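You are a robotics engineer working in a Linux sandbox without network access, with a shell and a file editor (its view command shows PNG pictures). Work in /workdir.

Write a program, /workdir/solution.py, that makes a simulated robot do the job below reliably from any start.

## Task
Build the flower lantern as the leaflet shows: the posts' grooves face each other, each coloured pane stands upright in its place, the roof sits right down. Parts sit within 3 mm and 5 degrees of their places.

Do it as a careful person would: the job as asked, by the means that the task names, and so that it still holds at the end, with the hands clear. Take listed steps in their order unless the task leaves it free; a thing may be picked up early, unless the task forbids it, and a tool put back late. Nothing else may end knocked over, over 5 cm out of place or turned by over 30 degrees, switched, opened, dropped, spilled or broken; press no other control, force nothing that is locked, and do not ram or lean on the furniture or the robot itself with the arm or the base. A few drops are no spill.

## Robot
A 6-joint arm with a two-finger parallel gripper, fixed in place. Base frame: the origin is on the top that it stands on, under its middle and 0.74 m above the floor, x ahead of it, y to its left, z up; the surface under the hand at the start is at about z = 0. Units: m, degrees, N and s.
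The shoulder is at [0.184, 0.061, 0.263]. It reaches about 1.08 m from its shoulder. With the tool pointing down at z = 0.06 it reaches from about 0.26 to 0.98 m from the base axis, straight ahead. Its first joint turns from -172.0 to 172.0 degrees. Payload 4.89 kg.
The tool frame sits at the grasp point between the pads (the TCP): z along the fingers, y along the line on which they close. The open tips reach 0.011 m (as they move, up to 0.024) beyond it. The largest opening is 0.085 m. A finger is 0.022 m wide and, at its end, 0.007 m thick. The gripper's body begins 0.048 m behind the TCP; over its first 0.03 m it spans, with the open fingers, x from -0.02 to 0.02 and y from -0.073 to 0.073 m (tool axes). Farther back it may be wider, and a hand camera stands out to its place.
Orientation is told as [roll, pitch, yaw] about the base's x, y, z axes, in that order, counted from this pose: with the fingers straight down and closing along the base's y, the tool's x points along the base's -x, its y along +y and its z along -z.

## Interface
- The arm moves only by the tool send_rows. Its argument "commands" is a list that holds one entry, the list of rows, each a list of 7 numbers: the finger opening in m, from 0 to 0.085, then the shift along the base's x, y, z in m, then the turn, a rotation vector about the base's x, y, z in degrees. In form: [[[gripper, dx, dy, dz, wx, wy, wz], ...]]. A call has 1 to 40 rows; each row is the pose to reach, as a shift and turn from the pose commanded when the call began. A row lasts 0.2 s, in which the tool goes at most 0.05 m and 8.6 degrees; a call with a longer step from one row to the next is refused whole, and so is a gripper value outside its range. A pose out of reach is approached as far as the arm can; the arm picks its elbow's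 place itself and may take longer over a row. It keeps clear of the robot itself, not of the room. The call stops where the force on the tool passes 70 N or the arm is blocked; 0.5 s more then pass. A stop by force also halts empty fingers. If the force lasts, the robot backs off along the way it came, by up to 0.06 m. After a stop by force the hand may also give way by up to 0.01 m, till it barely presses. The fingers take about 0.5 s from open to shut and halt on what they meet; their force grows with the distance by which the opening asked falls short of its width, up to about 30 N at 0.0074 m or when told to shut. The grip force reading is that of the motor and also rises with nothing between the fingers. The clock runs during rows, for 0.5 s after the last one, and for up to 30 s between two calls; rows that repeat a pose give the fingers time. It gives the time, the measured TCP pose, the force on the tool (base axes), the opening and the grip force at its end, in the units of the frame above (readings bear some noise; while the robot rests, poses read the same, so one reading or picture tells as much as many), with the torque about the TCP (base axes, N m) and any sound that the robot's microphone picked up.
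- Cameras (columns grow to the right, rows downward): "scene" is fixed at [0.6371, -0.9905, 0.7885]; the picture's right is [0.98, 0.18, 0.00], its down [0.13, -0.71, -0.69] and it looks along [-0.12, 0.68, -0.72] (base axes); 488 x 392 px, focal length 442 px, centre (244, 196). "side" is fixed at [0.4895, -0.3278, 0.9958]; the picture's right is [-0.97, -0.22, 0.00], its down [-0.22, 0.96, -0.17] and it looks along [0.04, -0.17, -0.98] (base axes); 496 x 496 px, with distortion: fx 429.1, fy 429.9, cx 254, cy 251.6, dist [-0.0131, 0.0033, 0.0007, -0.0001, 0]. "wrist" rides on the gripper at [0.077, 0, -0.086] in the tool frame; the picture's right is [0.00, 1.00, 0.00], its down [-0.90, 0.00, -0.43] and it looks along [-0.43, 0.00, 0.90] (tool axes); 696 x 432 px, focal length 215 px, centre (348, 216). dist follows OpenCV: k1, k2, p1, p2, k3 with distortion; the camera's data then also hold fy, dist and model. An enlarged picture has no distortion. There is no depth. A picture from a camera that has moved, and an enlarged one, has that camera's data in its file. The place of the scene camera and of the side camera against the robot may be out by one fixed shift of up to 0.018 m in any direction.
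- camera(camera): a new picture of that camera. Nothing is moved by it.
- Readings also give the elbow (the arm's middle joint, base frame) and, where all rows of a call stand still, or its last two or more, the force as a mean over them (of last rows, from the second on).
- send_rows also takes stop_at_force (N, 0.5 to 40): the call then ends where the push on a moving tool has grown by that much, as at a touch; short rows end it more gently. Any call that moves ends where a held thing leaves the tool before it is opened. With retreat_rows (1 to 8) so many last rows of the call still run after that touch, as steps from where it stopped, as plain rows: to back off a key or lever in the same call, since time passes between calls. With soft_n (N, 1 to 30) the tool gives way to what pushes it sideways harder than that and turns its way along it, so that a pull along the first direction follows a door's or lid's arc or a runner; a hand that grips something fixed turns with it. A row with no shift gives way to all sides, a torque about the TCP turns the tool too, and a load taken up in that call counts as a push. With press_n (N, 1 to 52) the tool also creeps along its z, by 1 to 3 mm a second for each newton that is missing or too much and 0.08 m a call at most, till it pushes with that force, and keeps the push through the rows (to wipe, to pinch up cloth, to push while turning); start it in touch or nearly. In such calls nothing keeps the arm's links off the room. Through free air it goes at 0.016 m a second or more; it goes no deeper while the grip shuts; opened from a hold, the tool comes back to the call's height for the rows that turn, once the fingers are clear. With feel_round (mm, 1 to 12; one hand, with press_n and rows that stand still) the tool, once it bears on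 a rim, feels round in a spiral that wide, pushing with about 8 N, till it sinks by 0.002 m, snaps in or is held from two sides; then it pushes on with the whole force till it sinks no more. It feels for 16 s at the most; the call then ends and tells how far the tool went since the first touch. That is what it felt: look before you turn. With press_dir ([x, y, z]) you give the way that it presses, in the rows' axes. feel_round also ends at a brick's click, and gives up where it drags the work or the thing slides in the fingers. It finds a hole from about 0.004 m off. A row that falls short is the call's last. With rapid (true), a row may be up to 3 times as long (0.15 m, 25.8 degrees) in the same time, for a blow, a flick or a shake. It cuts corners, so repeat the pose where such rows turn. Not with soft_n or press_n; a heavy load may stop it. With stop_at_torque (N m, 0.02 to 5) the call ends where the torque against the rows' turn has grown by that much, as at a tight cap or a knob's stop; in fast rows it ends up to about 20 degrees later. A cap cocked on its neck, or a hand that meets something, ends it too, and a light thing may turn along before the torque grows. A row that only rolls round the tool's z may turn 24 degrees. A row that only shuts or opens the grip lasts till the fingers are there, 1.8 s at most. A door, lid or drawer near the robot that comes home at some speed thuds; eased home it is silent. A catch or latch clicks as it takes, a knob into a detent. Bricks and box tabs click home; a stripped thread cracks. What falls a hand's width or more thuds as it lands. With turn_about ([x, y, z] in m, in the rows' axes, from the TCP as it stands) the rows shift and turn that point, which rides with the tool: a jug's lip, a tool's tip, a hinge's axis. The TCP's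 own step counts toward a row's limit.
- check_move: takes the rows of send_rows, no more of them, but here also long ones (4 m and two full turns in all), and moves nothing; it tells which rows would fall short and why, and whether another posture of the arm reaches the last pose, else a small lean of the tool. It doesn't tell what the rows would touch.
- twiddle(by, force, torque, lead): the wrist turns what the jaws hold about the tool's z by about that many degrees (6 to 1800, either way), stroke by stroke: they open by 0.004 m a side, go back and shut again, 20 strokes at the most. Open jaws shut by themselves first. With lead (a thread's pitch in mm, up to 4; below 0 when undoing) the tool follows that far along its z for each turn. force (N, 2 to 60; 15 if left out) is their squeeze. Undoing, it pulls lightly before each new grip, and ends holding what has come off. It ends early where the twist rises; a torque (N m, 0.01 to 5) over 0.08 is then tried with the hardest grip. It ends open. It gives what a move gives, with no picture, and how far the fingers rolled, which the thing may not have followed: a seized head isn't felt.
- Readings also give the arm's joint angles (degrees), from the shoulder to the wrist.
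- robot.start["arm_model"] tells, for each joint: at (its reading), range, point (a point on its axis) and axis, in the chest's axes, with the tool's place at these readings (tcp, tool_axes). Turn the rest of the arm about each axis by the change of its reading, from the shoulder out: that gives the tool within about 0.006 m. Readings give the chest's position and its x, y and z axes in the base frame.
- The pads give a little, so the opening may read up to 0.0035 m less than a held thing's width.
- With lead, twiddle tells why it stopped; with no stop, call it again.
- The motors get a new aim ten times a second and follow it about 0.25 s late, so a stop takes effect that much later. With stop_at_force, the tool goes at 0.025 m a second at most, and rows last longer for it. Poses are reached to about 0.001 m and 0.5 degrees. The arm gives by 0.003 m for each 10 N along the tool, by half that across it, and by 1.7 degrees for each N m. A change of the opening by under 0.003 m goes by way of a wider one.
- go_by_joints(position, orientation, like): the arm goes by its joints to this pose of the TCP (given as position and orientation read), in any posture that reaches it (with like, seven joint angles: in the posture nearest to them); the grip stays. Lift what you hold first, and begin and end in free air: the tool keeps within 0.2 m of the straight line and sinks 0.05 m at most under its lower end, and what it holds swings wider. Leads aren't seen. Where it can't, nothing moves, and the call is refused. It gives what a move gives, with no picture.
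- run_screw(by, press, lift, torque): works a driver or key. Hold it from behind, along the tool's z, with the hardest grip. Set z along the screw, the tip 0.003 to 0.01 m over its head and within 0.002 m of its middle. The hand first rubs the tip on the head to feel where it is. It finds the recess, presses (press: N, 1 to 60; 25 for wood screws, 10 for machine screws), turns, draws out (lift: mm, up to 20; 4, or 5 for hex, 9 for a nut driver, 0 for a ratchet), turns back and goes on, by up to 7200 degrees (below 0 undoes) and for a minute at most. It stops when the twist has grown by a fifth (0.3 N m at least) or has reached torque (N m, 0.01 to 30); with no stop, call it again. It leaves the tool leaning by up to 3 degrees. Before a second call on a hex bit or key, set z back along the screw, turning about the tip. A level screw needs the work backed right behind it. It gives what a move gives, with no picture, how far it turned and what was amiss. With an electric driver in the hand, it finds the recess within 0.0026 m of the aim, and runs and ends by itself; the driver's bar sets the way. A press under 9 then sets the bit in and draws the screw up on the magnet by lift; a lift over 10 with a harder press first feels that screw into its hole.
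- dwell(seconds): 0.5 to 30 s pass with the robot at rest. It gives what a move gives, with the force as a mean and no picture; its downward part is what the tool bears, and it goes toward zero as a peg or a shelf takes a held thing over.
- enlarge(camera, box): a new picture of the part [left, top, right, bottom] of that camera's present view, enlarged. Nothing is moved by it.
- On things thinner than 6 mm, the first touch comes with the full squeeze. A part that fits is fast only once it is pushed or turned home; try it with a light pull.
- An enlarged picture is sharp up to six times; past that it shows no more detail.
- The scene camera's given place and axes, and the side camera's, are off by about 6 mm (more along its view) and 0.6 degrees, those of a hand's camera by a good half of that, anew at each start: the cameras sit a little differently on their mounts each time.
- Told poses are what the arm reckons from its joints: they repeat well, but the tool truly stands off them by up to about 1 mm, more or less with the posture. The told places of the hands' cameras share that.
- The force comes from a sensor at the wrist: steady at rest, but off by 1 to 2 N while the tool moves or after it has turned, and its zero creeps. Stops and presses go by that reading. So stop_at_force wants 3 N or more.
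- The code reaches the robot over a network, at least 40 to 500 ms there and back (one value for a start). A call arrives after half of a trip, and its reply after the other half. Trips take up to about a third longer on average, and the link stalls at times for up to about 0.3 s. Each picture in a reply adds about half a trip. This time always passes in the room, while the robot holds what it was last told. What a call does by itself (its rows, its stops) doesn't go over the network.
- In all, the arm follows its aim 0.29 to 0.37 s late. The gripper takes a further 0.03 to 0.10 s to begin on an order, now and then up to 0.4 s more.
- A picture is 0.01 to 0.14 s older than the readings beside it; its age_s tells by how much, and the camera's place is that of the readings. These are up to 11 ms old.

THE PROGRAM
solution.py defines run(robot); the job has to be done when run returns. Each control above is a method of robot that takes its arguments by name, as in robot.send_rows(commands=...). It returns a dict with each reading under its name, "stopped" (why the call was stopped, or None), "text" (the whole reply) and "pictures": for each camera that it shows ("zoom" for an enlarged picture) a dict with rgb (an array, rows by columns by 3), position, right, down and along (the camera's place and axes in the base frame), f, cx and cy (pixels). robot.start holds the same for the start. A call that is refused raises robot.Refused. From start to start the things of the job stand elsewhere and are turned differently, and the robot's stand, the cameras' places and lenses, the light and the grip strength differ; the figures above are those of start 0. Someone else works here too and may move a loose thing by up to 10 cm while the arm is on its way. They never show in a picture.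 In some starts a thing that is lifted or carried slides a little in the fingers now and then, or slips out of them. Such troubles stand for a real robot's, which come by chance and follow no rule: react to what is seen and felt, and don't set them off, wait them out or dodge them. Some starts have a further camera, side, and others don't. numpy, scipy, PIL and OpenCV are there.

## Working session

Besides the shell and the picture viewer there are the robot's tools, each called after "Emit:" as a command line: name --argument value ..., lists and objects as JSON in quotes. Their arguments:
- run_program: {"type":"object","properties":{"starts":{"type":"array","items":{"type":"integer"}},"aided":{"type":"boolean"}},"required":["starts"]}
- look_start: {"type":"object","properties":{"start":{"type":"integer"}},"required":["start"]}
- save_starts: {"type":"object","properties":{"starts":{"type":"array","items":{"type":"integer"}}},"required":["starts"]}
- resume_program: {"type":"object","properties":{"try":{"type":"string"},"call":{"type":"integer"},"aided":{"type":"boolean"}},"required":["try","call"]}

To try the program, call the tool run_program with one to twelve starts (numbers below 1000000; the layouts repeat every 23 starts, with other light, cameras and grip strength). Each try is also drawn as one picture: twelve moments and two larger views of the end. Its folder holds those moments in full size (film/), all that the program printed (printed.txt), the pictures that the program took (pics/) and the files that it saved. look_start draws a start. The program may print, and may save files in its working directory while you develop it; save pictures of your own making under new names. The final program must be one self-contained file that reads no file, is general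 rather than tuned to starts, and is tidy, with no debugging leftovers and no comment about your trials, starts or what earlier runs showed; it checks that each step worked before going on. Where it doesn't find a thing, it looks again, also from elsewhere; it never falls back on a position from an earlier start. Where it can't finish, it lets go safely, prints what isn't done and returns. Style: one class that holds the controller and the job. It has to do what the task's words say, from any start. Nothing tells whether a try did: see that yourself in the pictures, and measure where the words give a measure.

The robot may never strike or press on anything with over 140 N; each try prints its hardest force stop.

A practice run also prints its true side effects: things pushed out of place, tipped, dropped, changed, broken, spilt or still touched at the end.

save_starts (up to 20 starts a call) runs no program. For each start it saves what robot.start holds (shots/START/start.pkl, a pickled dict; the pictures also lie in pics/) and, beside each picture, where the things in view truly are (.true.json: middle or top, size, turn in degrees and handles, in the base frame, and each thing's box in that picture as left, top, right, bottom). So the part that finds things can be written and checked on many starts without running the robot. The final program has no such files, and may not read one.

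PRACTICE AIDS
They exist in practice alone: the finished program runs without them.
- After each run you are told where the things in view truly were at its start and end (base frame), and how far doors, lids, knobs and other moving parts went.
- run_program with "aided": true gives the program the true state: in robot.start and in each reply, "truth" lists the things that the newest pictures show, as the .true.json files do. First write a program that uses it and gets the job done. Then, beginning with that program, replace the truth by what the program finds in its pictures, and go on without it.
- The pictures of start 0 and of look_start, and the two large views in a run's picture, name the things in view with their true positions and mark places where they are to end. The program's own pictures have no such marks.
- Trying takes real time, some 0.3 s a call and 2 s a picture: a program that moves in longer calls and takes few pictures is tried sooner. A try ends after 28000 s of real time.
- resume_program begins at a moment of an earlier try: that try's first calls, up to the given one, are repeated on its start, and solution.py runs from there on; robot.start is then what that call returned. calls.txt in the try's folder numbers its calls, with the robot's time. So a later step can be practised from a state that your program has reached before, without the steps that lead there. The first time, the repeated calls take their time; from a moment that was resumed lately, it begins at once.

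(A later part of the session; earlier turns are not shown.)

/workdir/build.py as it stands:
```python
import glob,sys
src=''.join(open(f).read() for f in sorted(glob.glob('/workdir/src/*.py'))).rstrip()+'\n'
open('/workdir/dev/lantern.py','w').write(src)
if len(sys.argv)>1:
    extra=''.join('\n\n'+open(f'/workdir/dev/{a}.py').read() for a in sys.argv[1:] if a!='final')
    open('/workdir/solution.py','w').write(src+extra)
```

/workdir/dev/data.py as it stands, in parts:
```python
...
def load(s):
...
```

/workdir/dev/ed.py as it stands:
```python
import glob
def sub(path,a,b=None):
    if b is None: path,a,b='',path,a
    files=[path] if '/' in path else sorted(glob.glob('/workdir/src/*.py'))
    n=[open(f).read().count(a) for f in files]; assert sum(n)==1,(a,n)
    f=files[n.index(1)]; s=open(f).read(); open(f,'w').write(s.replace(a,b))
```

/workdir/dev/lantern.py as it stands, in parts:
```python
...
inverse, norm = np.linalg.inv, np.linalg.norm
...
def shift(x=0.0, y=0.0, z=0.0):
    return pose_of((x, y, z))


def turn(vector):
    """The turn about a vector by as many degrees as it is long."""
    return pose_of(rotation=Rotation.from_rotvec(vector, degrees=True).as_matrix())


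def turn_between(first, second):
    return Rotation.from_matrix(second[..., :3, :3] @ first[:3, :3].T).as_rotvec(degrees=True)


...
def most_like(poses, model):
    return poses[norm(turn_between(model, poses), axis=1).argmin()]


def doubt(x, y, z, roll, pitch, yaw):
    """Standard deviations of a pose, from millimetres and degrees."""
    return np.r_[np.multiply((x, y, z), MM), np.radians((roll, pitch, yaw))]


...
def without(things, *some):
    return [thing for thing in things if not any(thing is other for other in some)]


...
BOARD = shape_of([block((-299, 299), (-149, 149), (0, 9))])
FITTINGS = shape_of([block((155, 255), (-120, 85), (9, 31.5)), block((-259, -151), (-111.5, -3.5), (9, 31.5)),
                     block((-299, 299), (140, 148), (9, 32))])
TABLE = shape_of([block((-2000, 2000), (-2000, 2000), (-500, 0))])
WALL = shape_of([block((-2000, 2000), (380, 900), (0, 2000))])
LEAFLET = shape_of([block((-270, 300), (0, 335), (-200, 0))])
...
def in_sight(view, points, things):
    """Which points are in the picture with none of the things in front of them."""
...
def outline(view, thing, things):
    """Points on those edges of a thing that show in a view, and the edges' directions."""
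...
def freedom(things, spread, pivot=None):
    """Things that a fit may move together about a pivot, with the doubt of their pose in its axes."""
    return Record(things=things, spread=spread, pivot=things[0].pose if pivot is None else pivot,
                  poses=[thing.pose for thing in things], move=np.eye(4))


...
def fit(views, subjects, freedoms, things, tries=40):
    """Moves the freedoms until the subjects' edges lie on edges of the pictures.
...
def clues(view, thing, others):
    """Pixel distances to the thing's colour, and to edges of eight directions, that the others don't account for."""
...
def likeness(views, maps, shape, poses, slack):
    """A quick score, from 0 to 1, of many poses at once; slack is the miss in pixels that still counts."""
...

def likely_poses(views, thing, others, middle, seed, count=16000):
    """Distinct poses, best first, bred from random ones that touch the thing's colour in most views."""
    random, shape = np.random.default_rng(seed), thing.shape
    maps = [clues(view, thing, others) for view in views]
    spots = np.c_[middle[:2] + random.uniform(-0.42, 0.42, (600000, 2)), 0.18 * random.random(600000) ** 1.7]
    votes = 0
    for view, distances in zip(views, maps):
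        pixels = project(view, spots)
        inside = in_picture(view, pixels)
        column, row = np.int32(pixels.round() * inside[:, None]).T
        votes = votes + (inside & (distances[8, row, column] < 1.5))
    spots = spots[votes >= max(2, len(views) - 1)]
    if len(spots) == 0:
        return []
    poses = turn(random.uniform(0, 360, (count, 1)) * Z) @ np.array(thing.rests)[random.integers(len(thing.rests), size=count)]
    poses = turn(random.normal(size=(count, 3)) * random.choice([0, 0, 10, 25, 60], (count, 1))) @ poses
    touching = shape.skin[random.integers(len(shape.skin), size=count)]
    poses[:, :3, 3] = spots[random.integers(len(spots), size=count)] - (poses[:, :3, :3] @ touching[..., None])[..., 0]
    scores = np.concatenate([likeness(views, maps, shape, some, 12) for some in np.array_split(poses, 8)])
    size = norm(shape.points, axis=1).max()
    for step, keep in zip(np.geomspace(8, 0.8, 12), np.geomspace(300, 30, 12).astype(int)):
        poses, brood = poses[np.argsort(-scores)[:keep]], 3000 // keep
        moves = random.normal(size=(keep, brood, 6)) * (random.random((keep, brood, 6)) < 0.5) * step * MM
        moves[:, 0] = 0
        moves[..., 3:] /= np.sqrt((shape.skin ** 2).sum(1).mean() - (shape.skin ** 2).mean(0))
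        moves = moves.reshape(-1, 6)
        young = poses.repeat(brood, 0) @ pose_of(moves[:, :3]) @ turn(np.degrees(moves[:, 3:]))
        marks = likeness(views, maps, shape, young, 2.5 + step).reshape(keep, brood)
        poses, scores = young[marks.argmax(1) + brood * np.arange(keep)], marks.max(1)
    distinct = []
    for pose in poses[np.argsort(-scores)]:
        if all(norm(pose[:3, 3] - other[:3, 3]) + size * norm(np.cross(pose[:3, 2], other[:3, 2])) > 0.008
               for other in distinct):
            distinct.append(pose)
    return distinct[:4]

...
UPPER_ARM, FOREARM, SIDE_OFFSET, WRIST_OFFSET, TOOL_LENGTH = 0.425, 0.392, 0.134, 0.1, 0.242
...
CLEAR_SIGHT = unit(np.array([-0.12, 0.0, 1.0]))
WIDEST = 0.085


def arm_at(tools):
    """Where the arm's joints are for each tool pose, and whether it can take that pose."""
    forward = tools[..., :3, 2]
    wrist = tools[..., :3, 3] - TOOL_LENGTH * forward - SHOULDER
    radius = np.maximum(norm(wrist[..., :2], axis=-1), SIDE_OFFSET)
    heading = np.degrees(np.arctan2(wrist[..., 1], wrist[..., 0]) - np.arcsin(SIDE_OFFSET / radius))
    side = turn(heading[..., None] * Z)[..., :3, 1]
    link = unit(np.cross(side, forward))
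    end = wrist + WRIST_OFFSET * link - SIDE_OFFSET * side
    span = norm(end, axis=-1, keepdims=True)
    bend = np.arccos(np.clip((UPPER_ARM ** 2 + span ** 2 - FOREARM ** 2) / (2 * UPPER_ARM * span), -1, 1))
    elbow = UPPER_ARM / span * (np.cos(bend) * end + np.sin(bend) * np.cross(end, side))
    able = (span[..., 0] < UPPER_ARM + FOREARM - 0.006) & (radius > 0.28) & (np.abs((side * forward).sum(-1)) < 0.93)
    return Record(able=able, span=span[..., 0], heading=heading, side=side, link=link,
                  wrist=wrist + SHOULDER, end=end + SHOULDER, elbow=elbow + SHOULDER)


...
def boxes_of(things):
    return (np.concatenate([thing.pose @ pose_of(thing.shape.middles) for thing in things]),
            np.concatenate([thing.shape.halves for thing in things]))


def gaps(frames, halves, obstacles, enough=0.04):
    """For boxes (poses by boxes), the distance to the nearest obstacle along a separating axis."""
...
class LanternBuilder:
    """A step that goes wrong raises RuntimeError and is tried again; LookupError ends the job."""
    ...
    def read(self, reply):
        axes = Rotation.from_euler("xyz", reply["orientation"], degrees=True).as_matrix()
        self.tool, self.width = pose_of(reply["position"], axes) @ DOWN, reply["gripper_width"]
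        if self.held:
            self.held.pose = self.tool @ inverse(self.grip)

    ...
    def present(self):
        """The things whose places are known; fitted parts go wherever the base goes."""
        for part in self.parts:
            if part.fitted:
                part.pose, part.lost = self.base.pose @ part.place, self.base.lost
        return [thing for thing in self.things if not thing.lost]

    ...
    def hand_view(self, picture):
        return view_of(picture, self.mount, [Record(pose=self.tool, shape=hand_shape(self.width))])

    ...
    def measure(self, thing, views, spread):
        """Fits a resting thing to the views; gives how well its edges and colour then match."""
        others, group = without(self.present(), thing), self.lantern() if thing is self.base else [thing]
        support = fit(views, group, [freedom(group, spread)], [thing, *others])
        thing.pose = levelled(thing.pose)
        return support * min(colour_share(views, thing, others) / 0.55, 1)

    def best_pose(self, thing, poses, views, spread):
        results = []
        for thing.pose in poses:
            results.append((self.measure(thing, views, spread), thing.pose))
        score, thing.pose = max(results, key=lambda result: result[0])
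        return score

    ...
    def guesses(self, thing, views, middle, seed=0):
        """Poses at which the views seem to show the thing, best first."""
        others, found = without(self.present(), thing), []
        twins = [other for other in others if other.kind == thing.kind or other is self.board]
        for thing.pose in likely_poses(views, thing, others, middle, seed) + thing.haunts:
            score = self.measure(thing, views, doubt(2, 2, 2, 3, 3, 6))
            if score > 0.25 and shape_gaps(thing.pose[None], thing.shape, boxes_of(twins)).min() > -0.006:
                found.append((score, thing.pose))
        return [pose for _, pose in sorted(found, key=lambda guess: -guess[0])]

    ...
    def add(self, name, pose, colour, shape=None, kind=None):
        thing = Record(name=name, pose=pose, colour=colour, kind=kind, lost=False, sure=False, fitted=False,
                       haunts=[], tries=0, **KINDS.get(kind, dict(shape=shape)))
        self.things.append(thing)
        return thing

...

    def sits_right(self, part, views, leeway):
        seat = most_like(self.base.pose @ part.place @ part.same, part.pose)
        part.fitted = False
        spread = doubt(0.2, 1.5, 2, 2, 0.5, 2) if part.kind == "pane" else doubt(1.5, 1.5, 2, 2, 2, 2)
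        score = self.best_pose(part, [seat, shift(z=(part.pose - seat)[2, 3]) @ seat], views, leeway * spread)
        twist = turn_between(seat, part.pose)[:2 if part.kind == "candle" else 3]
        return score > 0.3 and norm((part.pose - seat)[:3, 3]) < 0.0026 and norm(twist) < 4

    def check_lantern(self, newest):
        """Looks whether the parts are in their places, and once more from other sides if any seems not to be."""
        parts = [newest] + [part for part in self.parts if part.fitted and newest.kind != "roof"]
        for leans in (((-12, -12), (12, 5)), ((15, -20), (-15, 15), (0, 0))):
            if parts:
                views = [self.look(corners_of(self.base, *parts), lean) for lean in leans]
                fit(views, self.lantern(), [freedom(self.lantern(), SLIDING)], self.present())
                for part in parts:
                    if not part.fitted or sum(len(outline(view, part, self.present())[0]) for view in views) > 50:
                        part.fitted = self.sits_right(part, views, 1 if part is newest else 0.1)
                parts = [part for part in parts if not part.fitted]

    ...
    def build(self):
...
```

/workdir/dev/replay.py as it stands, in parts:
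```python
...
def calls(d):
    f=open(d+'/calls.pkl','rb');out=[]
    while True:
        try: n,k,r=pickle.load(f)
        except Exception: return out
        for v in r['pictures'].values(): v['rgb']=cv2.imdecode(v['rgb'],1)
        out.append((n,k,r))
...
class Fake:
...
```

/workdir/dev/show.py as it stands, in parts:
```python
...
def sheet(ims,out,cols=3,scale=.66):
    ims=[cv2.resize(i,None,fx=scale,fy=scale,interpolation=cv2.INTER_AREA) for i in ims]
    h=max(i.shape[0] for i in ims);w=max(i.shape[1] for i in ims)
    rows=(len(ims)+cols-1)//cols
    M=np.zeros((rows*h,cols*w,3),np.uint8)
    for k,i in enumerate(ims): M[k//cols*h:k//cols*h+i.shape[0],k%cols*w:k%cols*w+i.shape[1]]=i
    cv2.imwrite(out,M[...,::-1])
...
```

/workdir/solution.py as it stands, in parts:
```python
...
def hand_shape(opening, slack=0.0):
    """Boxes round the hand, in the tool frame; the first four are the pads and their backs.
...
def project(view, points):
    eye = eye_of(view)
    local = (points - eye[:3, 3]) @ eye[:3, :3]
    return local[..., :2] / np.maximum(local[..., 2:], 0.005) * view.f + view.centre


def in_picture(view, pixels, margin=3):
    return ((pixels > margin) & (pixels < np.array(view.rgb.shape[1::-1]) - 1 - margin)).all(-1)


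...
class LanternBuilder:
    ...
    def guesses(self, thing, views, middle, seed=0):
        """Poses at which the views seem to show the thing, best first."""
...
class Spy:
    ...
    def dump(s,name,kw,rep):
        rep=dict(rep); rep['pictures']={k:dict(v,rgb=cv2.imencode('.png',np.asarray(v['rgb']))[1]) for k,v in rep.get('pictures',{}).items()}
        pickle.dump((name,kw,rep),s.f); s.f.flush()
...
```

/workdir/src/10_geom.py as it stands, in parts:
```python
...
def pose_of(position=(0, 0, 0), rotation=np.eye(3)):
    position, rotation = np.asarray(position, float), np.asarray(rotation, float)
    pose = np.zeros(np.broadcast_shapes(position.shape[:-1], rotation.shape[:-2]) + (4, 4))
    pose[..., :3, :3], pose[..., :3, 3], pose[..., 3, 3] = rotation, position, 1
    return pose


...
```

View /tmp/a.png

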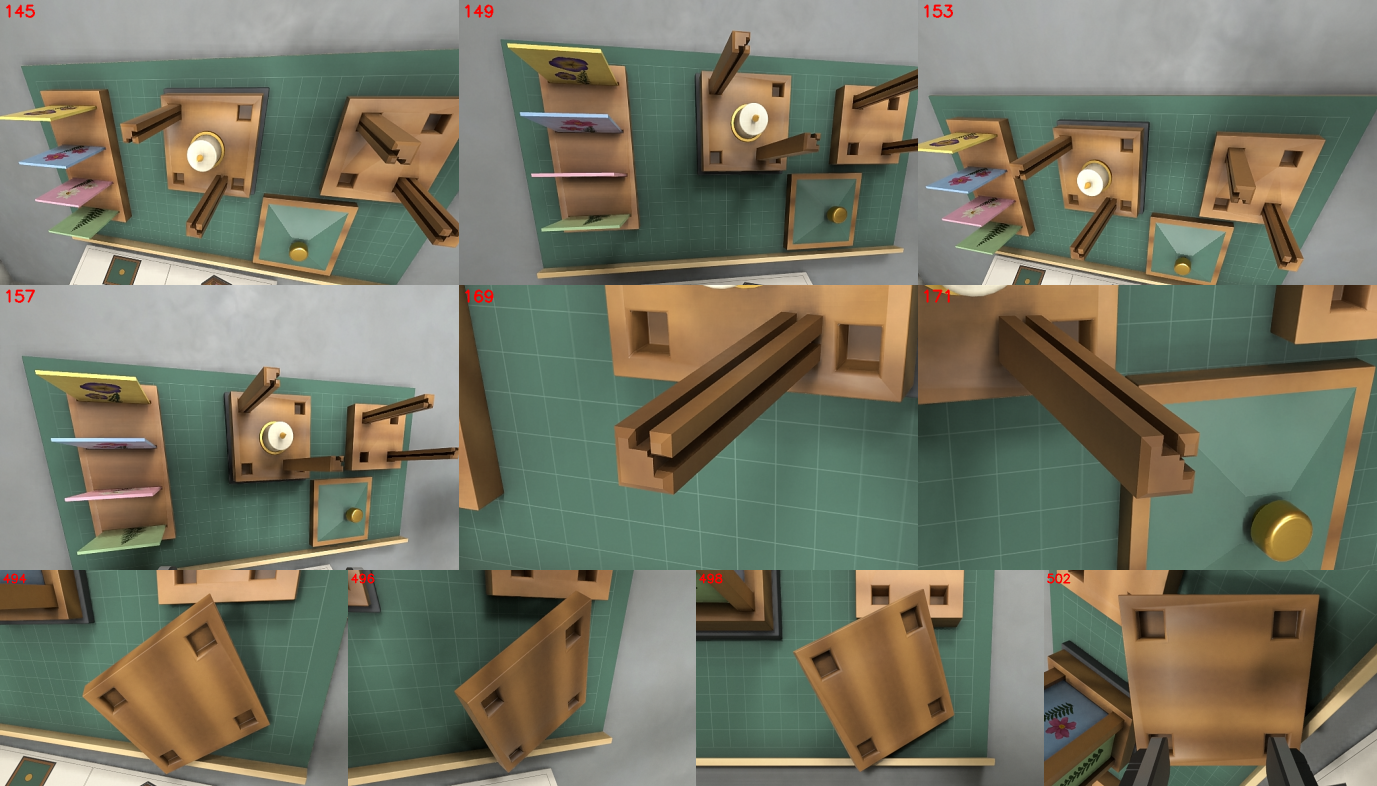

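```bash
cd /workdir && ./p - <<'E'
from ed import sub
sub('''    able = (span[..., 0] < UPPER_ARM + FOREARM - 0.006) & (radius > 0.28) & (np.abs((side * forward).sum(-1)) < 0.93)
''','''    able = ((span[..., 0] < UPPER_ARM + FOREARM - 0.006) & (radius > 0.28) & (np.abs(heading) < WIDEST_SWING)
            & (np.abs((side * forward).sum(-1)) < 0.93))
''')
sub('''WIDEST = 0.085
''','''WIDEST = 0.085
WIDEST_SWING = 107  # beyond it the forearm meets the mast on the robot's foot
''')
sub('''    def sits_right(self, part, views, leeway):
        seat = most_like(self.base.pose @ part.place @ part.same, part.pose)
        part.fitted = False
        spread = doubt(0.2, 1.5, 2, 2, 0.5, 2) if part.kind == "pane" else doubt(1.5, 1.5, 2, 2, 2, 2)
        score = self.best_pose(part, [seat, shift(z=(part.pose - seat)[2, 3]) @ seat], views, leeway * spread)
        twist = turn_between(seat, part.pose)[:2 if part.kind == "candle" else 3]
        return score > 0.3 and norm((part.pose - seat)[:3, 3]) < 0.0026 and norm(twist) < 4
''','''    def seat_of(self, part):
        return most_like(self.base.pose @ part.place @ part.same, part.pose)

    def in_place(self, part):
        seat = self.seat_of(part)
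        twist = turn_between(seat, part.pose)[:2 if part.kind == "candle" else 3]
        return norm((part.pose - seat)[:3, 3]) < 0.0026 and norm(twist) < 4

    def sits_right(self, part, views):
        seat = self.seat_of(part)
        spread = doubt(0.2, 1.5, 2, 2, 0.5, 2) if part.kind == "pane" else doubt(1.5, 1.5, 2, 2, 2, 2)
        score = self.best_pose(part, [seat, shift(z=(part.pose - seat)[2, 3]) @ seat], views, spread)
        return score > 0.3 and self.in_place(part)

    def has_stayed(self, part, views):
        """Whether a part that was fitted earlier is still there; one that is all but hidden counts as there."""
        things, trial = self.present(), Record(pose=part.pose, shape=part.shape)
        if sum(len(outline(view, part, things)[0]) for view in views) < 50:
            return True
        return fit(views, [trial], [freedom([trial], doubt(0.8, 0.8, 1, 1, 1, 1))], [trial, *without(things, part)]) > 0.35
''')
sub('''                    if not part.fitted or sum(len(outline(view, part, self.present())[0]) for view in views) > 50:
                        part.fitted = self.sits_right(part, views, 1 if part is newest else 0.1)
''','''                    part.fitted = self.sits_right(part, views) if part is newest else self.has_stayed(part, views)
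''')
E
python build.py; cat > dev/stored.py <<'E'
"""state_at(run, n): the job of a recorded run (its own solution.py) stopped after call n, rebuilt with the current source"""
import io,contextlib,glob,pickle,os
import replay as RP
from lantern import *
import lantern as L
def state_at(d,n):
    d=sorted(glob.glob('/workdir/runs/*'+d))[-1];cache='/tmp/st_%s_%d.pkl'%(os.path.basename(d),n)
    if not os.path.exists(cache):
        G={};exec(open(d+'/solution.py').read(),G)
        job=G['LanternBuilder'](RP.Fake(d,n))
        for f in G['SETUP']: f(job)
        try:
            with contextlib.redirect_stdout(io.StringIO()): job.build()
        except RP.End as e: pass
        T=[dict(name=t.name,pose=t.pose,colour=t.colour,kind=t.kind,lost=t.lost,fitted=t.fitted,haunts=t.haunts,place=getattr(t,'place',None),order=[i for i,p in enumerate(job.parts) if p is t]) for t in job.things]
        pickle.dump((T,job.mount.pose,job.mount.gain,job.tool,job.aim,job.width),open(cache,'wb'))
    T,mp,mg,tool,aim,width=pickle.load(open(cache,'rb'))
    job=LanternBuilder(RP.Fake(d));job.robot.n=n
    S={'board':BOARD,'stand, rack and rail':FITTINGS,'table':TABLE,'wall':WALL,'leaflet':LEAFLET};P={}
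    for t in T:
        x=job.add(t['name'],t['pose'],t['colour'],S.get(t['name']),t['kind']);x.lost,x.fitted,x.haunts,x.place=t['lost'],t['fitted'],t['haunts'],t['place']
        if t['order']: P[t['order'][0]]=x
        if t['name'] in('board','base'): setattr(job,t['name'],x)
    job.parts=[P[k] for k in sorted(P)];job.mount=Record(pose=mp,gain=mg);job.tool,job.aim,job.width=tool,aim,width
    return job
def views_at(job,ns):
    out=[];c=job.robot.c
    for n in ns:
        k=n
        while 'position' not in c[k][2]: k-=1
        job.read(c[k][2]);out.append(job.hand_view(list(c[n][2]['pictures'].values())[0]))
    return out
def rel(job,T):
    T=inverse(job.board.pose)@T
    return '%s %s'%((T[:3,3]*1e3).round(1),Rotation.from_matrix(T[:3,:3]).as_euler('xyz',degrees=True).round(1))
np.set_printoptions(precision=2,suppress=True,linewidth=200)
E
./p - <<'E'
from stored import *
job=state_at('014_start322',151);V=views_at(job,(145,147,149,151))
t=[p for p in job.parts if p.lost][0];others=without(job.present(),t)
t.pose=job.board.pose@shift(-.022,-.015,.1105)@turn(178*Z)
print(job.measure(t,V,doubt(2,2,2,3,3,6)),rel(job,t.pose));true=t.pose
maps=[clues(v,t,others) for v in V]
print([likeness(V,maps,t.shape,true[None],s) for s in (12,6,3.3)])
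for seed in range(3):
  for p in likely_poses(V,t,others,true[:3,3],seed):
    t.pose=p;print(seed,rel(job,p),likeness(V,maps,t.shape,p[None],3.3),'%.2f'%job.measure(t,V,doubt(2,2,2,3,3,6)),rel(job,t.pose))
ims=[]
for v,m in zip(V,maps):
    im=np.uint8(v.rgb.clip(0,255))//2;im[m[8]==0]=(200,120,0);im[m[:8].min(0)==0]=255;ims.append(im)
from show import sheet
sheet(ims,'/tmp/a.png',2,1)
E
```

```text
0.6560346826207359 [-22.1 -15.8 110.3] [  0.   -0.  179.1]
[array([0.69]), array([0.63]), array([0.56])]
0 [-20.5 251.1  48.9] [  31.4  -59.1 -115.6] [0.45] 0.00 [-20.6 250.6  48.8] [  32.2  -59.  -116.9]
0 [-20.9 258.2  33.4] [-111.6   49.7  168.5] [0.44] 0.00 [-20.9 258.2  33.4] [-111.6   49.7  168.5]
0 [-18.5 264.9  38.5] [  89.7  -72.  -176.7] [0.44] 0.00 [-18.5 264.9  38.5] [  89.7  -72.  -176.7]
0 [-18.8 253.1  40.8] [  69.7  -33.1 -166. ] [0.44] 0.00 [-18.9 252.7  40.4] [  68.3  -33.  -165.5]
2 [-18.5 272.2  36.5] [  68.4  -71.9 -154.8] [0.44] 0.00 [-18.5 272.2  36.5] [  68.4  -71.9 -154.8]
2 [-21.8 251.7  46.8] [132.3  54.6  40.6] [0.44] 0.00 [-21.9 251.1  46.6] [132.4  54.9  40.9]
2 [-20.  255.   37.4] [118.7  56.2  25.7] [0.44] 0.00 [-20.8 255.7  37.4] [119.3  55.7  24.2]
2 [-15.2 254.6  40. ] [  80.8   -9.8 -174.4] [0.44] 0.24 [-15.5 254.2  40.1] [  81.1  -10.2 -175.5]
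```

View /tmp/a.png

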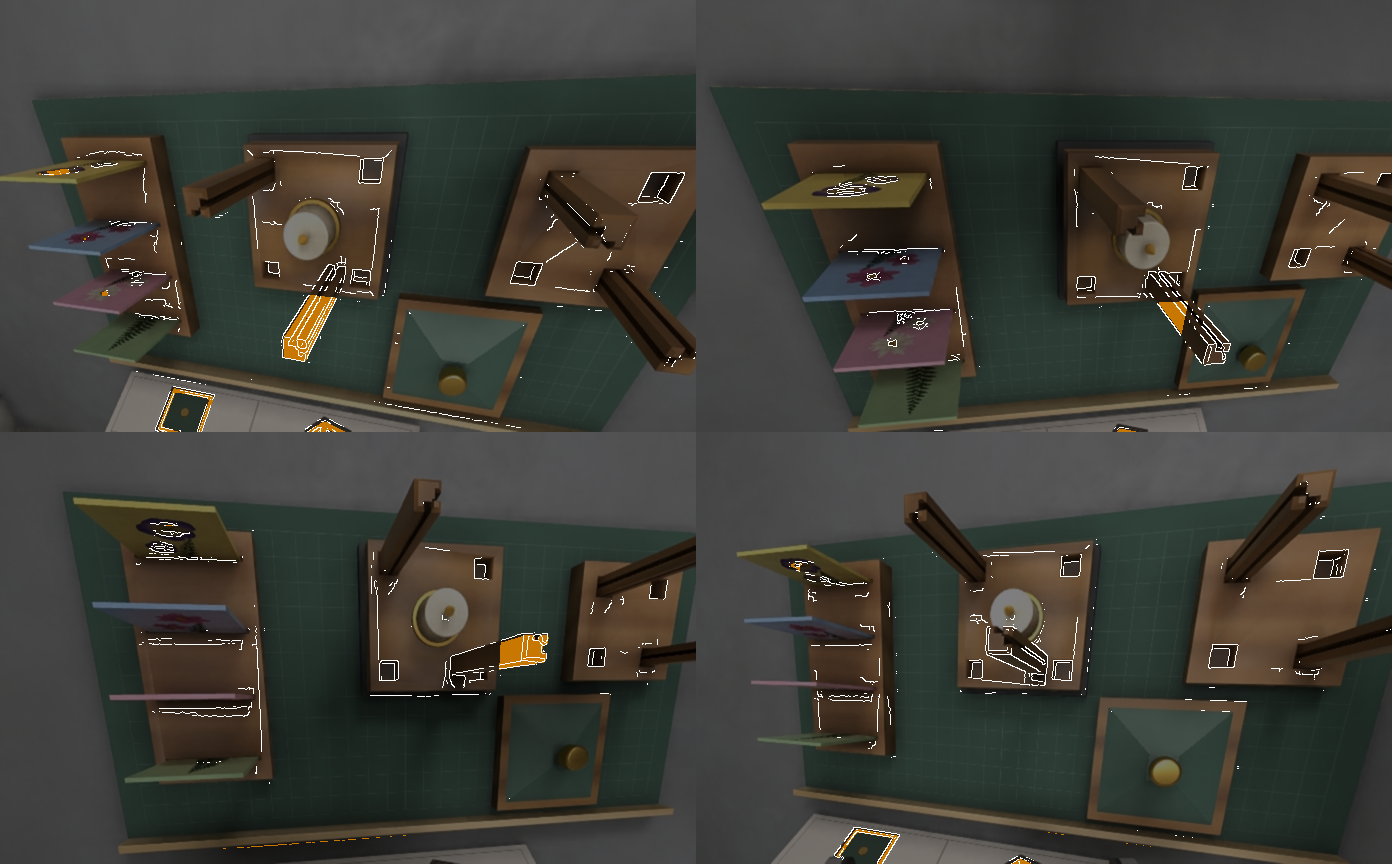

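```bash
cd /workdir && cat > dev/mksearch.py <<'E'
"""collects every guesses() situation after taking stock from recorded runs, with the pose that was confirmed next"""
import sys,glob,io,contextlib,pickle,os,multiprocessing
import replay as RP,numpy as np
def go(d):
    G={};exec(open(d+'/solution.py').read(),G);B=G['LanternBuilder'];job=B(RP.Fake(d));out=[];pend=[]
    if not any('guesses' in l and int(l.split()[0][1:])>30 for l in open(d+'/log.txt')): return []
    for f in G['SETUP']: f(job)
    g0,r0=B.guesses,B.recognise
    def g(s,t,views,middle,*a):
        if s.parts:
            T=[dict(name=x.name,pose=x.pose,colour=x.colour,kind=x.kind,lost=x.lost,me=x is t) for x in s.things]
            V=[(np.uint8(v.rgb.clip(0,255).round()),G['eye_of'](v),v.f,v.centre,v.screens[0].pose) for v in views]
            e=dict(tag='%s#%d'%(os.path.basename(d),s.robot.n),things=T,views=V,middle=middle,true=None);out.append(e);pend.append((t,e))
        return g0(s,t,views,middle,*a)
    def r(s,t,*a):
        ok=r0(s,t,*a)
        if ok:
            for x,e in pend:
                if x is t: e['true']=t.pose
            pend[:]=[p for p in pend if p[0] is not t]
        return ok
    B.guesses,B.recognise=g,r
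    try:
        with contextlib.redirect_stdout(io.StringIO()): job.build()
    except (RP.End,Exception) as e: pass
    return out
ds=sorted(sum([glob.glob('/workdir/runs/'+a+'*') for a in sys.argv[2:]],[]))
R=sum(multiprocessing.Pool(2).map(go,ds,1),[])
pickle.dump(R,open(sys.argv[1],'wb'));print(len(R),sum(e['true'] is not None for e in R))
E
cat > dev/evsearch.py <<'E'
import sys,pickle,multiprocessing,time
from stored import *
S={'board':BOARD,'stand, rack and rail':FITTINGS,'table':TABLE,'wall':WALL,'leaflet':LEAFLET}
def setup(e):
    job=LanternBuilder.__new__(LanternBuilder);job.things,job.parts,job.held=[],[],None
    for t in e['things']:
        x=job.add(t['name'],t['pose'],t['colour'],S.get(t['name']),t['kind']);x.lost=t['lost']
        if t['me']: me=x
        if t['name'] in('board','base'): setattr(job,t['name'],x)
    V=[Record(rgb=np.float32(r),told=eye,mount=Record(pose=np.eye(4)),f=f,centre=c,screens=[Record(pose=tool,shape=hand_shape(.085))]) for r,eye,f,c,tool in e['views']]
    return job,me,V
def go(e):
    job,me,V=setup(e);t=time.process_time()
    if e['true'] is None and e['tag'].startswith('014_start322') and me.kind=='post': e['true']=job.board.pose@shift(-.022,-.0158,.1103)@turn(179*Z)
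    if e['true'] is None: return
    vis=sum(in_picture(v,project(v,e['true'][:3,3])) for v in V)
    if vis<3: return
    res=[]
    for seed in (0,1):
        g=job.guesses(me,V,e['middle'],seed);res.append([int(norm((p-e['true'])[:3,3])*1e3) for p in g[:2]])
    return e['tag'],me.name,res,[min(r+[99])<6 for r in res],time.process_time()-t
if __name__=='__main__':
    E=sum([pickle.load(open(f,'rb')) for f in sys.argv[1:]],[])
    R=[r for r in multiprocessing.Pool(2).map(go,E,1) if r]
    for r in R:
        if not all(r[3]): print(r[:3])
    print(len(R),np.mean([r[3] for r in R]),np.mean([r[4] for r in R])/2)
E
sed -i 's/^PYTHONPATH=/OMP_NUM_THREADS=1 OPENBLAS_NUM_THREADS=1 PYTHONPATH=/' p
time ./p dev/mksearch.py dev/s1.pkl 011 013 014; time ./p dev/evsearch.py dev/s1.pkl
```

```text
56 33
('014_start322#151', 'post', [[], []])
('014_start322#159', 'post', [[], []])
('014_start322#167', 'post', [[22, 22], [23, 29]])
('014_start322#211', 'post', [[326], [321]])
('014_start323#151', 'post', [[292], []])
('014_start323#268', 'post', [[], []])
('014_start323#535', 'post', [[], []])
34 0.7941176470588235 1.4128809302794119
real	2m49.994s
user	5m2.844s
sys	0m5.322s

real	0m50.282s
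user	1m35.042s
sys	0m2.210s
```

```bash
cd /workdir && ./p - <<'E'
from ed import sub
sub('''def likely_poses(views, thing, others, middle, seed, count=16000):
    """Distinct poses, best first, bred from random ones that touch the thing's colour in most views."""
    random, shape = np.random.default_rng(seed), thing.shape
    maps = [clues(view, thing, others) for view in views]
    spots = np.c_[middle[:2] + random.uniform(-0.42, 0.42, (600000, 2)), 0.18 * random.random(600000) ** 1.7]
    votes = 0
    for view, distances in zip(views, maps):
        pixels = project(view, spots)
        inside = in_picture(view, pixels)
        column, row = np.int32(pixels.round() * inside[:, None]).T
        votes = votes + (inside & (distances[8, row, column] < 1.5))
    spots = spots[votes >= max(2, len(views) - 1)]
    if len(spots) == 0:
''','''def marked_spots(views, maps, spots, others):
    """Those spots at which most views show a clue; each is given once more for every view that shows the colour."""
    votes = 0
    for view, distances in zip(views, maps):
        pixels = project(view, spots)
        inside = in_picture(view, pixels)
        column, row = np.int32(pixels.round() * inside[:, None]).T
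        votes = votes + (inside & (np.stack([distances.min(0), distances[8]])[:, row, column] < 1.5))
    spots = spots.repeat((votes[0] >= max(2, len(views) - 1)) * (1 + votes[1] ** 2), axis=0)
    return spots[sum(in_sight(view, spots + 0.005 * Z, others) for view in views) >= 2]


def likely_poses(views, thing, others, middle, seed, count=16000):
    """Distinct poses, best first, bred from random ones that touch a marked spot."""
    random, shape = np.random.default_rng(seed), thing.shape
    maps = [clues(view, thing, others) for view in views]
    spots = np.c_[middle[:2] + random.uniform(-0.42, 0.42, (600000, 2)), 0.18 * random.random(600000) ** 1.7]
    spots = marked_spots(views, maps, spots, others)
    if len(spots) == 0:
''')
E
python build.py;  ./p dev/evsearch.py dev/s1.pkl
```

```text
('013_start314#213', 'blue pane', [[0, 8], [8, 6]])
('014_start322#167', 'post', [[16, 25], [15, 25]])
('014_start322#211', 'post', [[326], [321, 320]])
('014_start323#151', 'post', [[290], [291]])
('014_start323#268', 'post', [[262], [263]])
('014_start323#535', 'post', [[], [269]])
34 0.8382352941176471 1.9862355199999997
```

```bash
cd /workdir && cat > /tmp/dbg.py <<'E'
from evsearch import *
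from show import sheet
E=pickle.load(open(sys.argv[1],'rb'));ims=[]
for e in E:
    if not any(e['tag'].endswith(a) for a in sys.argv[2:]): continue
    job,t,V=setup(e);others=without(job.present(),t)
    true=e['true'] if e['true'] is not None else job.board.pose@shift(-.022,-.0158,.1103)@turn(179*Z)
    maps=[clues(v,t,others) for v in V];t.pose=true
    print(e['tag'],rel(job,true),[likeness(V,maps,t.shape,true[None],s) for s in (12,6,3.3)],job.measure(t,V,doubt(2,2,2,3,3,6)))
    for p in likely_poses(V,t,others,e['middle'],0):
        t.pose=p;print('   ',rel(job,p),likeness(V,maps,t.shape,p[None],3.3),'%.2f'%job.measure(t,V,doubt(2,2,2,3,3,6)))
    for v,m in zip(V,maps):
        im=np.uint8(v.rgb.clip(0,255))//2;im[m[8]==0]=(200,120,0);im[m[:8].min(0)==0]=255;cv2.circle(im,tuple(project(v,true[:3,3]).astype(int)),8,(255,0,0),2);ims.append(im)
sheet(ims,'/tmp/a.png',4,.6)
E
./p /tmp/dbg.py dev/s1.pkl 323#151 323#268 322#211 323#535
```

```text
014_start322#211 [-22.  -15.8 110.3] [  0.   0. 179.] [array([0.5983]), array([0.5135]), array([0.437])] 0.6822733314734235
    [-23.9 235.7 -21.5] [-155.7   32.5  -30.2] [0.4936] 0.00
    [-80.2 318.7  95.7] [-62.3 -66.2 -19.3] [0.4859] 0.00
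    [-79.8 307.   95. ] [ -80.    67.2 -166.4] [0.4713] 0.30
    [-71.9 302.6 108.9] [-98.2 -65.4  18.8] [0.4576] 0.16
014_start323#151 [-85.2 -42.5  41. ] [-67.7   3.7 -99.3] [array([0.67]), array([0.6011]), array([0.5298])] 0.5570664912471118
    [-105.7  247.1   36.9] [  58.4  -73.8 -142.6] [0.6269] 0.19
    [-106.1  245.4   33.6] [90.6 18.7  3.8] [0.6002] 0.26
    [-106.4  248.4   32.6] [100.9  68.2  16.5] [0.5986] 0.16
    [-109.   251.7   24.8] [95.2 76.9 10.5] [0.5955] 0.11
014_start323#268 [-43.3 -11.9  94.2] [  0.1   0.  -90.7] [array([0.6531]), array([0.5811]), array([0.5028])] 0.6921896967802678
    [-100.9  265.9   47.4] [79.8 71.9 -8.3] [0.7045] 0.21
    [-97.8 247.5  42.4] [  69.1  -28.7 -170.1] [0.6939] 0.17
    [-98.2 247.3  32. ] [ 93.7 -58.9  -0.1] [0.6734] 0.22
    [-96.3 245.8  49.4] [-47.  -62.  -42.4] [0.673] 0.29
014_start323#535 [114.7 235.2  37.7] [-49.3  47.   46.3] [array([0.2785]), array([0.2038]), array([0.1417])] 0.0
    [-114.   202.4   10.1] [ -18.6  -23.9 -144.5] [0.5009] 0.16
    [-108.3  202.9   21.2] [ -18.9  -23.1 -141.7] [0.4884] 0.16
    [ -5.4 282.1 181.5] [-93.8 -10.8  84.8] [0.4852] 0.18
    [ -8.6 288.1 165.1] [-101.9  -17.    81.2] [0.4831] 0.17
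```

View /tmp/a.png

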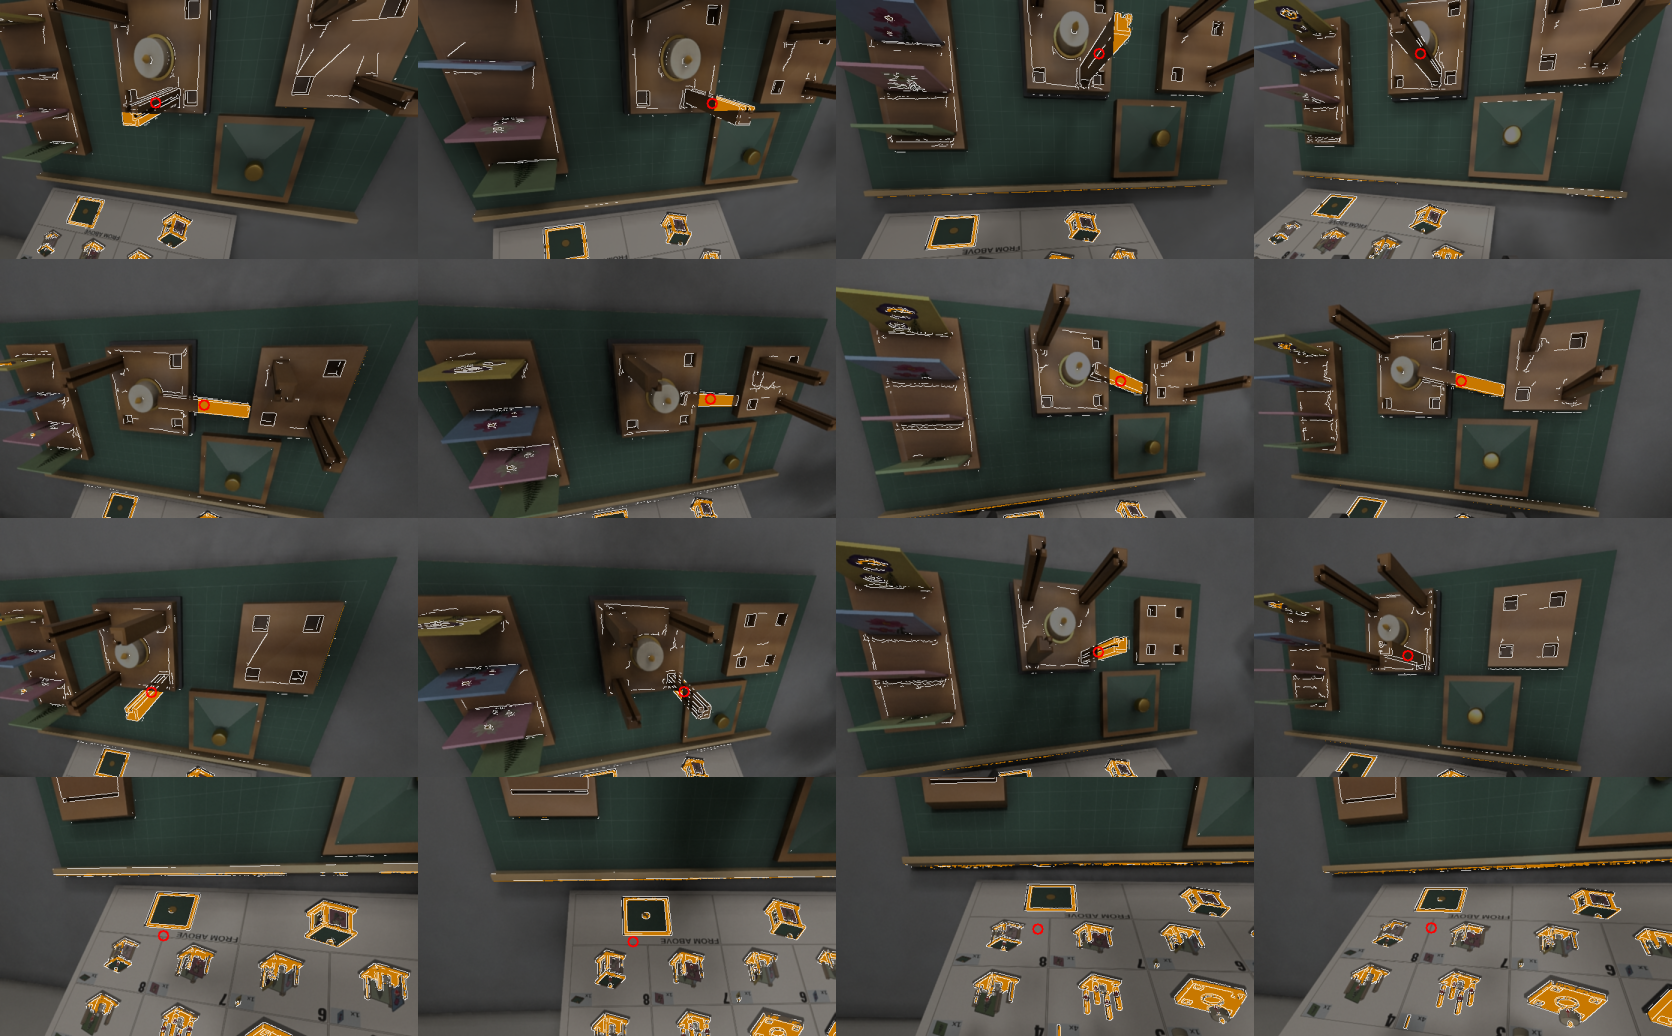

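```bash
cd /workdir && ./p - <<'E'
from ed import sub
sub('''    return np.stack([cv2.distanceTransform(np.uint8(~mask), cv2.DIST_L2, 3) for mask in masks])
''','''    distances = np.stack([cv2.distanceTransform(np.uint8(~mask), cv2.DIST_L2, 3) for mask in masks])
    distances[:, [0, -1]] = distances[:, :, [0, -1]] = np.inf
    return distances
''')
sub('''        poses, brood = poses[np.argsort(-scores)[:keep]], 3000 // keep
''','''        poses, brood = fittest(poses, scores, keep), 3000 // keep
''')
sub('''def likely_poses(views''','''def fittest(poses, scores, count):
    """The best poses, counting it against each that many better ones stand near it."""
    order = np.argsort(-scores)[:5 * count]
    places = poses[order, :3, 3]
    crowd = np.tril(norm(places - places[:, None], axis=2) < 0.04).sum(1)
    return poses[order[np.argsort(0.3 * crowd / count - scores[order])[:count]]]


def likely_poses(views''')
sub('''    for pose in poses[np.argsort(-scores)]:
''','''    for pose in fittest(poses, scores, len(poses)):
''')
sub("return distinct[:4]","return distinct[:6]")
sub('''if other.kind == thing.kind or other is self.board]''','''if other.kind == thing.kind or other.name in ("board", "table", "leaflet")]''')
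E
python build.py;  ./p dev/evsearch.py dev/s1.pkl
```

```text
('013_start314#213', 'blue pane', [[8, 8], [8, 47]])
('014_start322#167', 'post', [[71], [63, 38]])
('014_start322#211', 'post', [[], []])
('014_start323#535', 'post', [[], []])
('014_start326#492', 'roof', [[14, 14], [0, 0]])
34 0.8676470588235294 2.213109137205883
```

```bash
cd /workdir && ./p /tmp/dbg.py dev/s1.pkl 314#213 322#167 322#211
```

```text
013_start314#213 [204.4 -46.4  65.8] [-0. -0. -0.] [array([0.6214]), array([0.5063]), array([0.4382])] 0.6982319603262873
    [206.5 -54.7  67.5] [-8.4 -2.8  0.6] [0.5217] 0.53
    [204.2 -47.6 115. ] [   8.7    1.5 -179.4] [0.4569] 0.33
    [210.8 -54.6  68.4] [-8.5 -7.7  1.3] [0.495] 0.54
    [218.5 -54.7  68. ] [171.7 -11.7   1.6] [0.4869] 0.39
    [204.1 -45.7 122.2] [   7.     0.6 -179.2] [0.4466] 0.27
    [205.4 -53.8  73. ] [-8.4 -0.4 -0.1] [0.4789] 0.52
014_start322#167 [-22.  -15.8 110.3] [  0.   0. 179.] [array([0.4362]), array([0.3893]), array([0.3393])] 0.7249598790286493
    [31.   7.4 66.6] [   1.1   36.5 -152.1] [0.4081] 0.28
    [35.  14.  62.8] [162.   32.1 169.8] [0.3947] 0.26
    [-17.2 -10.7  66. ] [  -0.4    4.3 -160.6] [0.3779] 0.48
    [51.3 21.4 44.6] [  -8.7   30.6 -170.5] [0.3829] 0.26
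    [20.6  1.9 76.9] [  7.8 -37.5  10.5] [0.377] 0.20
    [-13.3 -12.7 111. ] [   6.7   37.  -146.2] [0.3593] 0.23
014_start322#211 [-22.  -15.8 110.3] [  0.   0. 179.] [array([0.5983]), array([0.5135]), array([0.437])] 0.6822733314734235
    [-23.1 237.6 -22.8] [-154.5   33.1  -30.9] [0.5066] 0.00
    [192.5 221.1 -21.1] [-143.3  -34.7  -17. ] [0.4531] 0.00
    [-22.1 213.7  32.5] [ 14.6 -21.3  52.6] [0.4369] 0.13
    [-42.8 229.2 -16.7] [-132.8   10.7   41.9] [0.4503] 0.00
    [-15.2 233.1 -22.1] [ 22.  -33.2  57.8] [0.4496] 0.00
    [-46.6 230.8 -15.4] [-131.7  -11.3   57.3] [0.4444] 0.00
```

View /tmp/a.png

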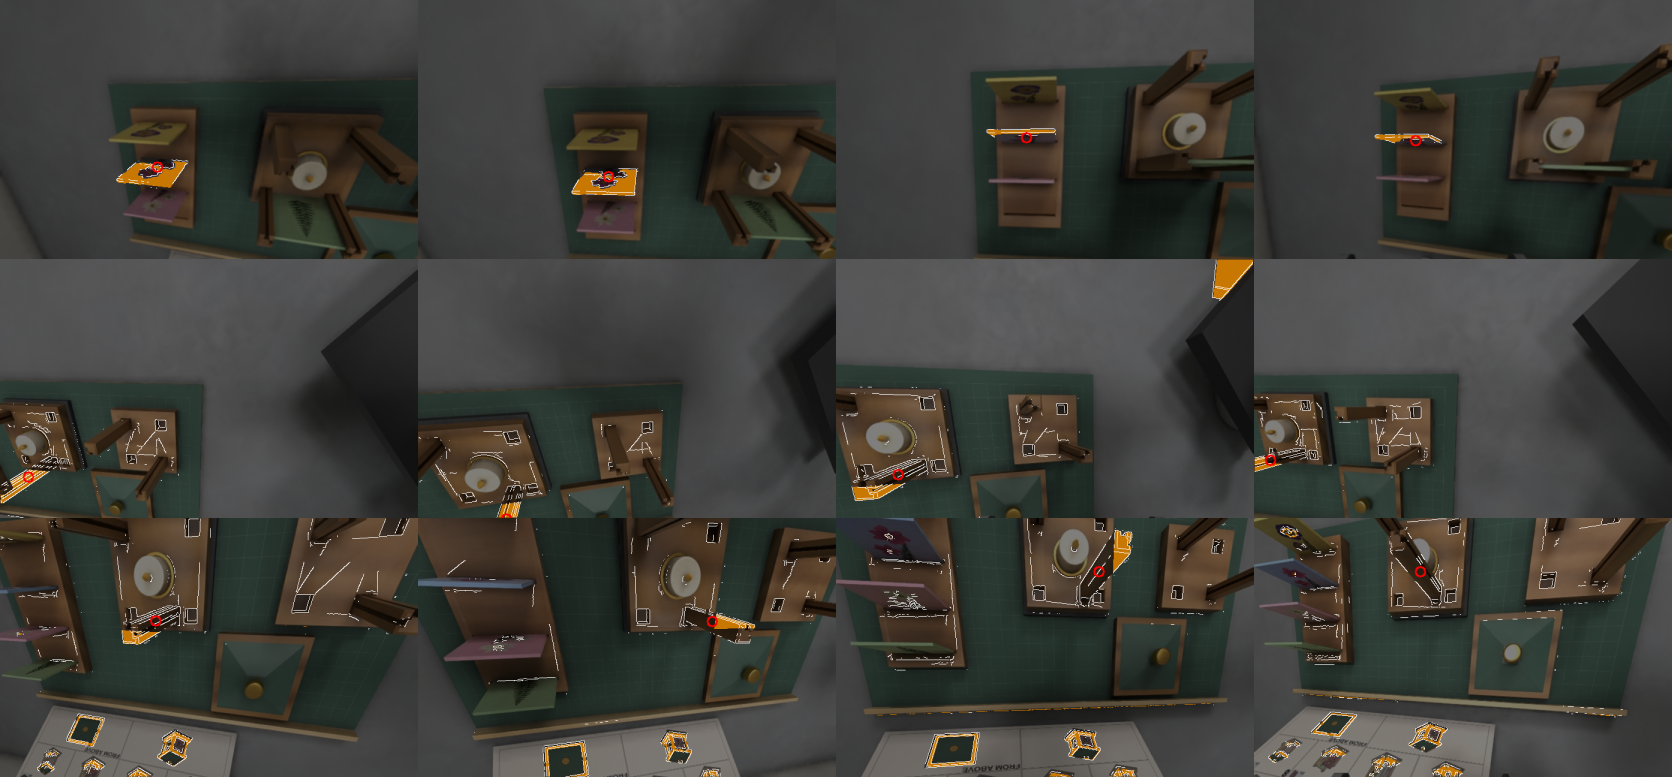

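```bash
cd /workdir && ./p - <<'E'
from ed import sub
sub('''def likely_poses(views, thing, others, middle, seed, count=16000):
    """Distinct poses, best first, bred from random ones that touch a marked spot."""
    random, shape = np.random.default_rng(seed), thing.shape
    maps = [clues(view, thing, others) for view in views]
''','''def likely_poses(views, thing, others, solids, middle, seed, count=16000):
    """Distinct poses outside the solids, best first, bred from random ones that touch a marked spot."""
    def merit(some, slack):
        depth = -gaps(some[:, None] @ pose_of(shape.middles[:1]), shape.halves[:1], solids, 0)[:, 0]
        return likeness(views, maps, shape, some, slack) - 8 * np.maximum(depth - 0.008, 0)

    random, shape = np.random.default_rng(seed), thing.shape
    maps = [clues(view, thing, others) for view in views]
''')
sub("[likeness(views, maps, shape, some, 12) for some in np.array_split","[merit(some, 12) for some in np.array_split")
sub("marks = likeness(views, maps, shape, young, 2.5 + step)","marks = merit(young, 2.5 + step)")
sub('''        twins = [other for other in others if other.kind == thing.kind or other.name in ("board", "table", "leaflet")]
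        for thing.pose in likely_poses(views, thing, others, middle, seed) + thing.haunts:
''','''        solids = boxes_of([other for other in others
                           if other.kind == thing.kind or other.name in ("board", "table", "leaflet")])
        for thing.pose in likely_poses(views, thing, others, solids, middle, seed) + thing.haunts:
''')
sub("thing.shape, boxes_of(twins)).min() > -0.006","thing.shape, solids).min() > -0.009")
E
python build.py harness dB drops;  ./p dev/evsearch.py dev/s1.pkl; cat dev/dA.py dev/dB.py
```

```text
('013_start314#213', 'blue pane', [[8, 8], [8, 47]])
('014_start322#167', 'post', [[71, 79], [63, 38]])
('014_start322#211', 'post', [[], []])
('014_start323#535', 'post', [[], []])
('014_start326#492', 'roof', [[14, 14], [0, 0]])
34 0.8676470588235294 2.340435065367647
DROP=dict(candle=1,post=1,roof=1);SEED=0
DROP=dict(pane=1,roof=1);SEED=0
```

```bash
cd /workdir && ./p - <<'E'
import glob,os,pickle,numpy as np
n=0
for d in sorted(glob.glob('runs/*')):
    if not os.path.exists(d+'/calls.pkl'): continue
    n+=1
    if not os.path.exists(d+'/log.txt') or 'slipped' not in open(d+'/log.txt').read(): continue
    f=open(d+'/calls.pkl','rb');C=[]
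    while True:
        try: C.append(pickle.load(f))
        except Exception: break
    g=None;was=1
    for i,(nm,k,r) in enumerate(C):
        if nm!='send_rows': continue
        o=k['commands'][0][-1][0]
        if o==0 and was>0: g=r
        was=o
        if 'left the tool' in r['text']: print(d,i,'w %.3f'%g['gripper_width'],'dt %.1f'%(r['time']-g['time']),((np.array(r['position'])-g['position'])*1e3).round(),r['stopped'][:18],len(k['commands'][0]))
print(n)
E
grep -l "left the tool" runs/00*/printed.txt runs/00*/calls.txt 2>/dev/null | head
```

```text
runs/010_start287 114 w 0.016 dt 5.0 [  88. -100.   56.] stopped in row 6:  6
runs/013_start314 203 w 0.003 dt 4.1 [ -0.   1. 190.] stopped in row 7:  19
runs/014_start323 494 w 0.016 dt 5.2 [-1.  1. 61.] stopped in row 11: 11
26
runs/007_start103/printed.txt
runs/007_start104/printed.txt
runs/007_start109/printed.txt
runs/007_start111/printed.txt
runs/007_start112/printed.txt
```

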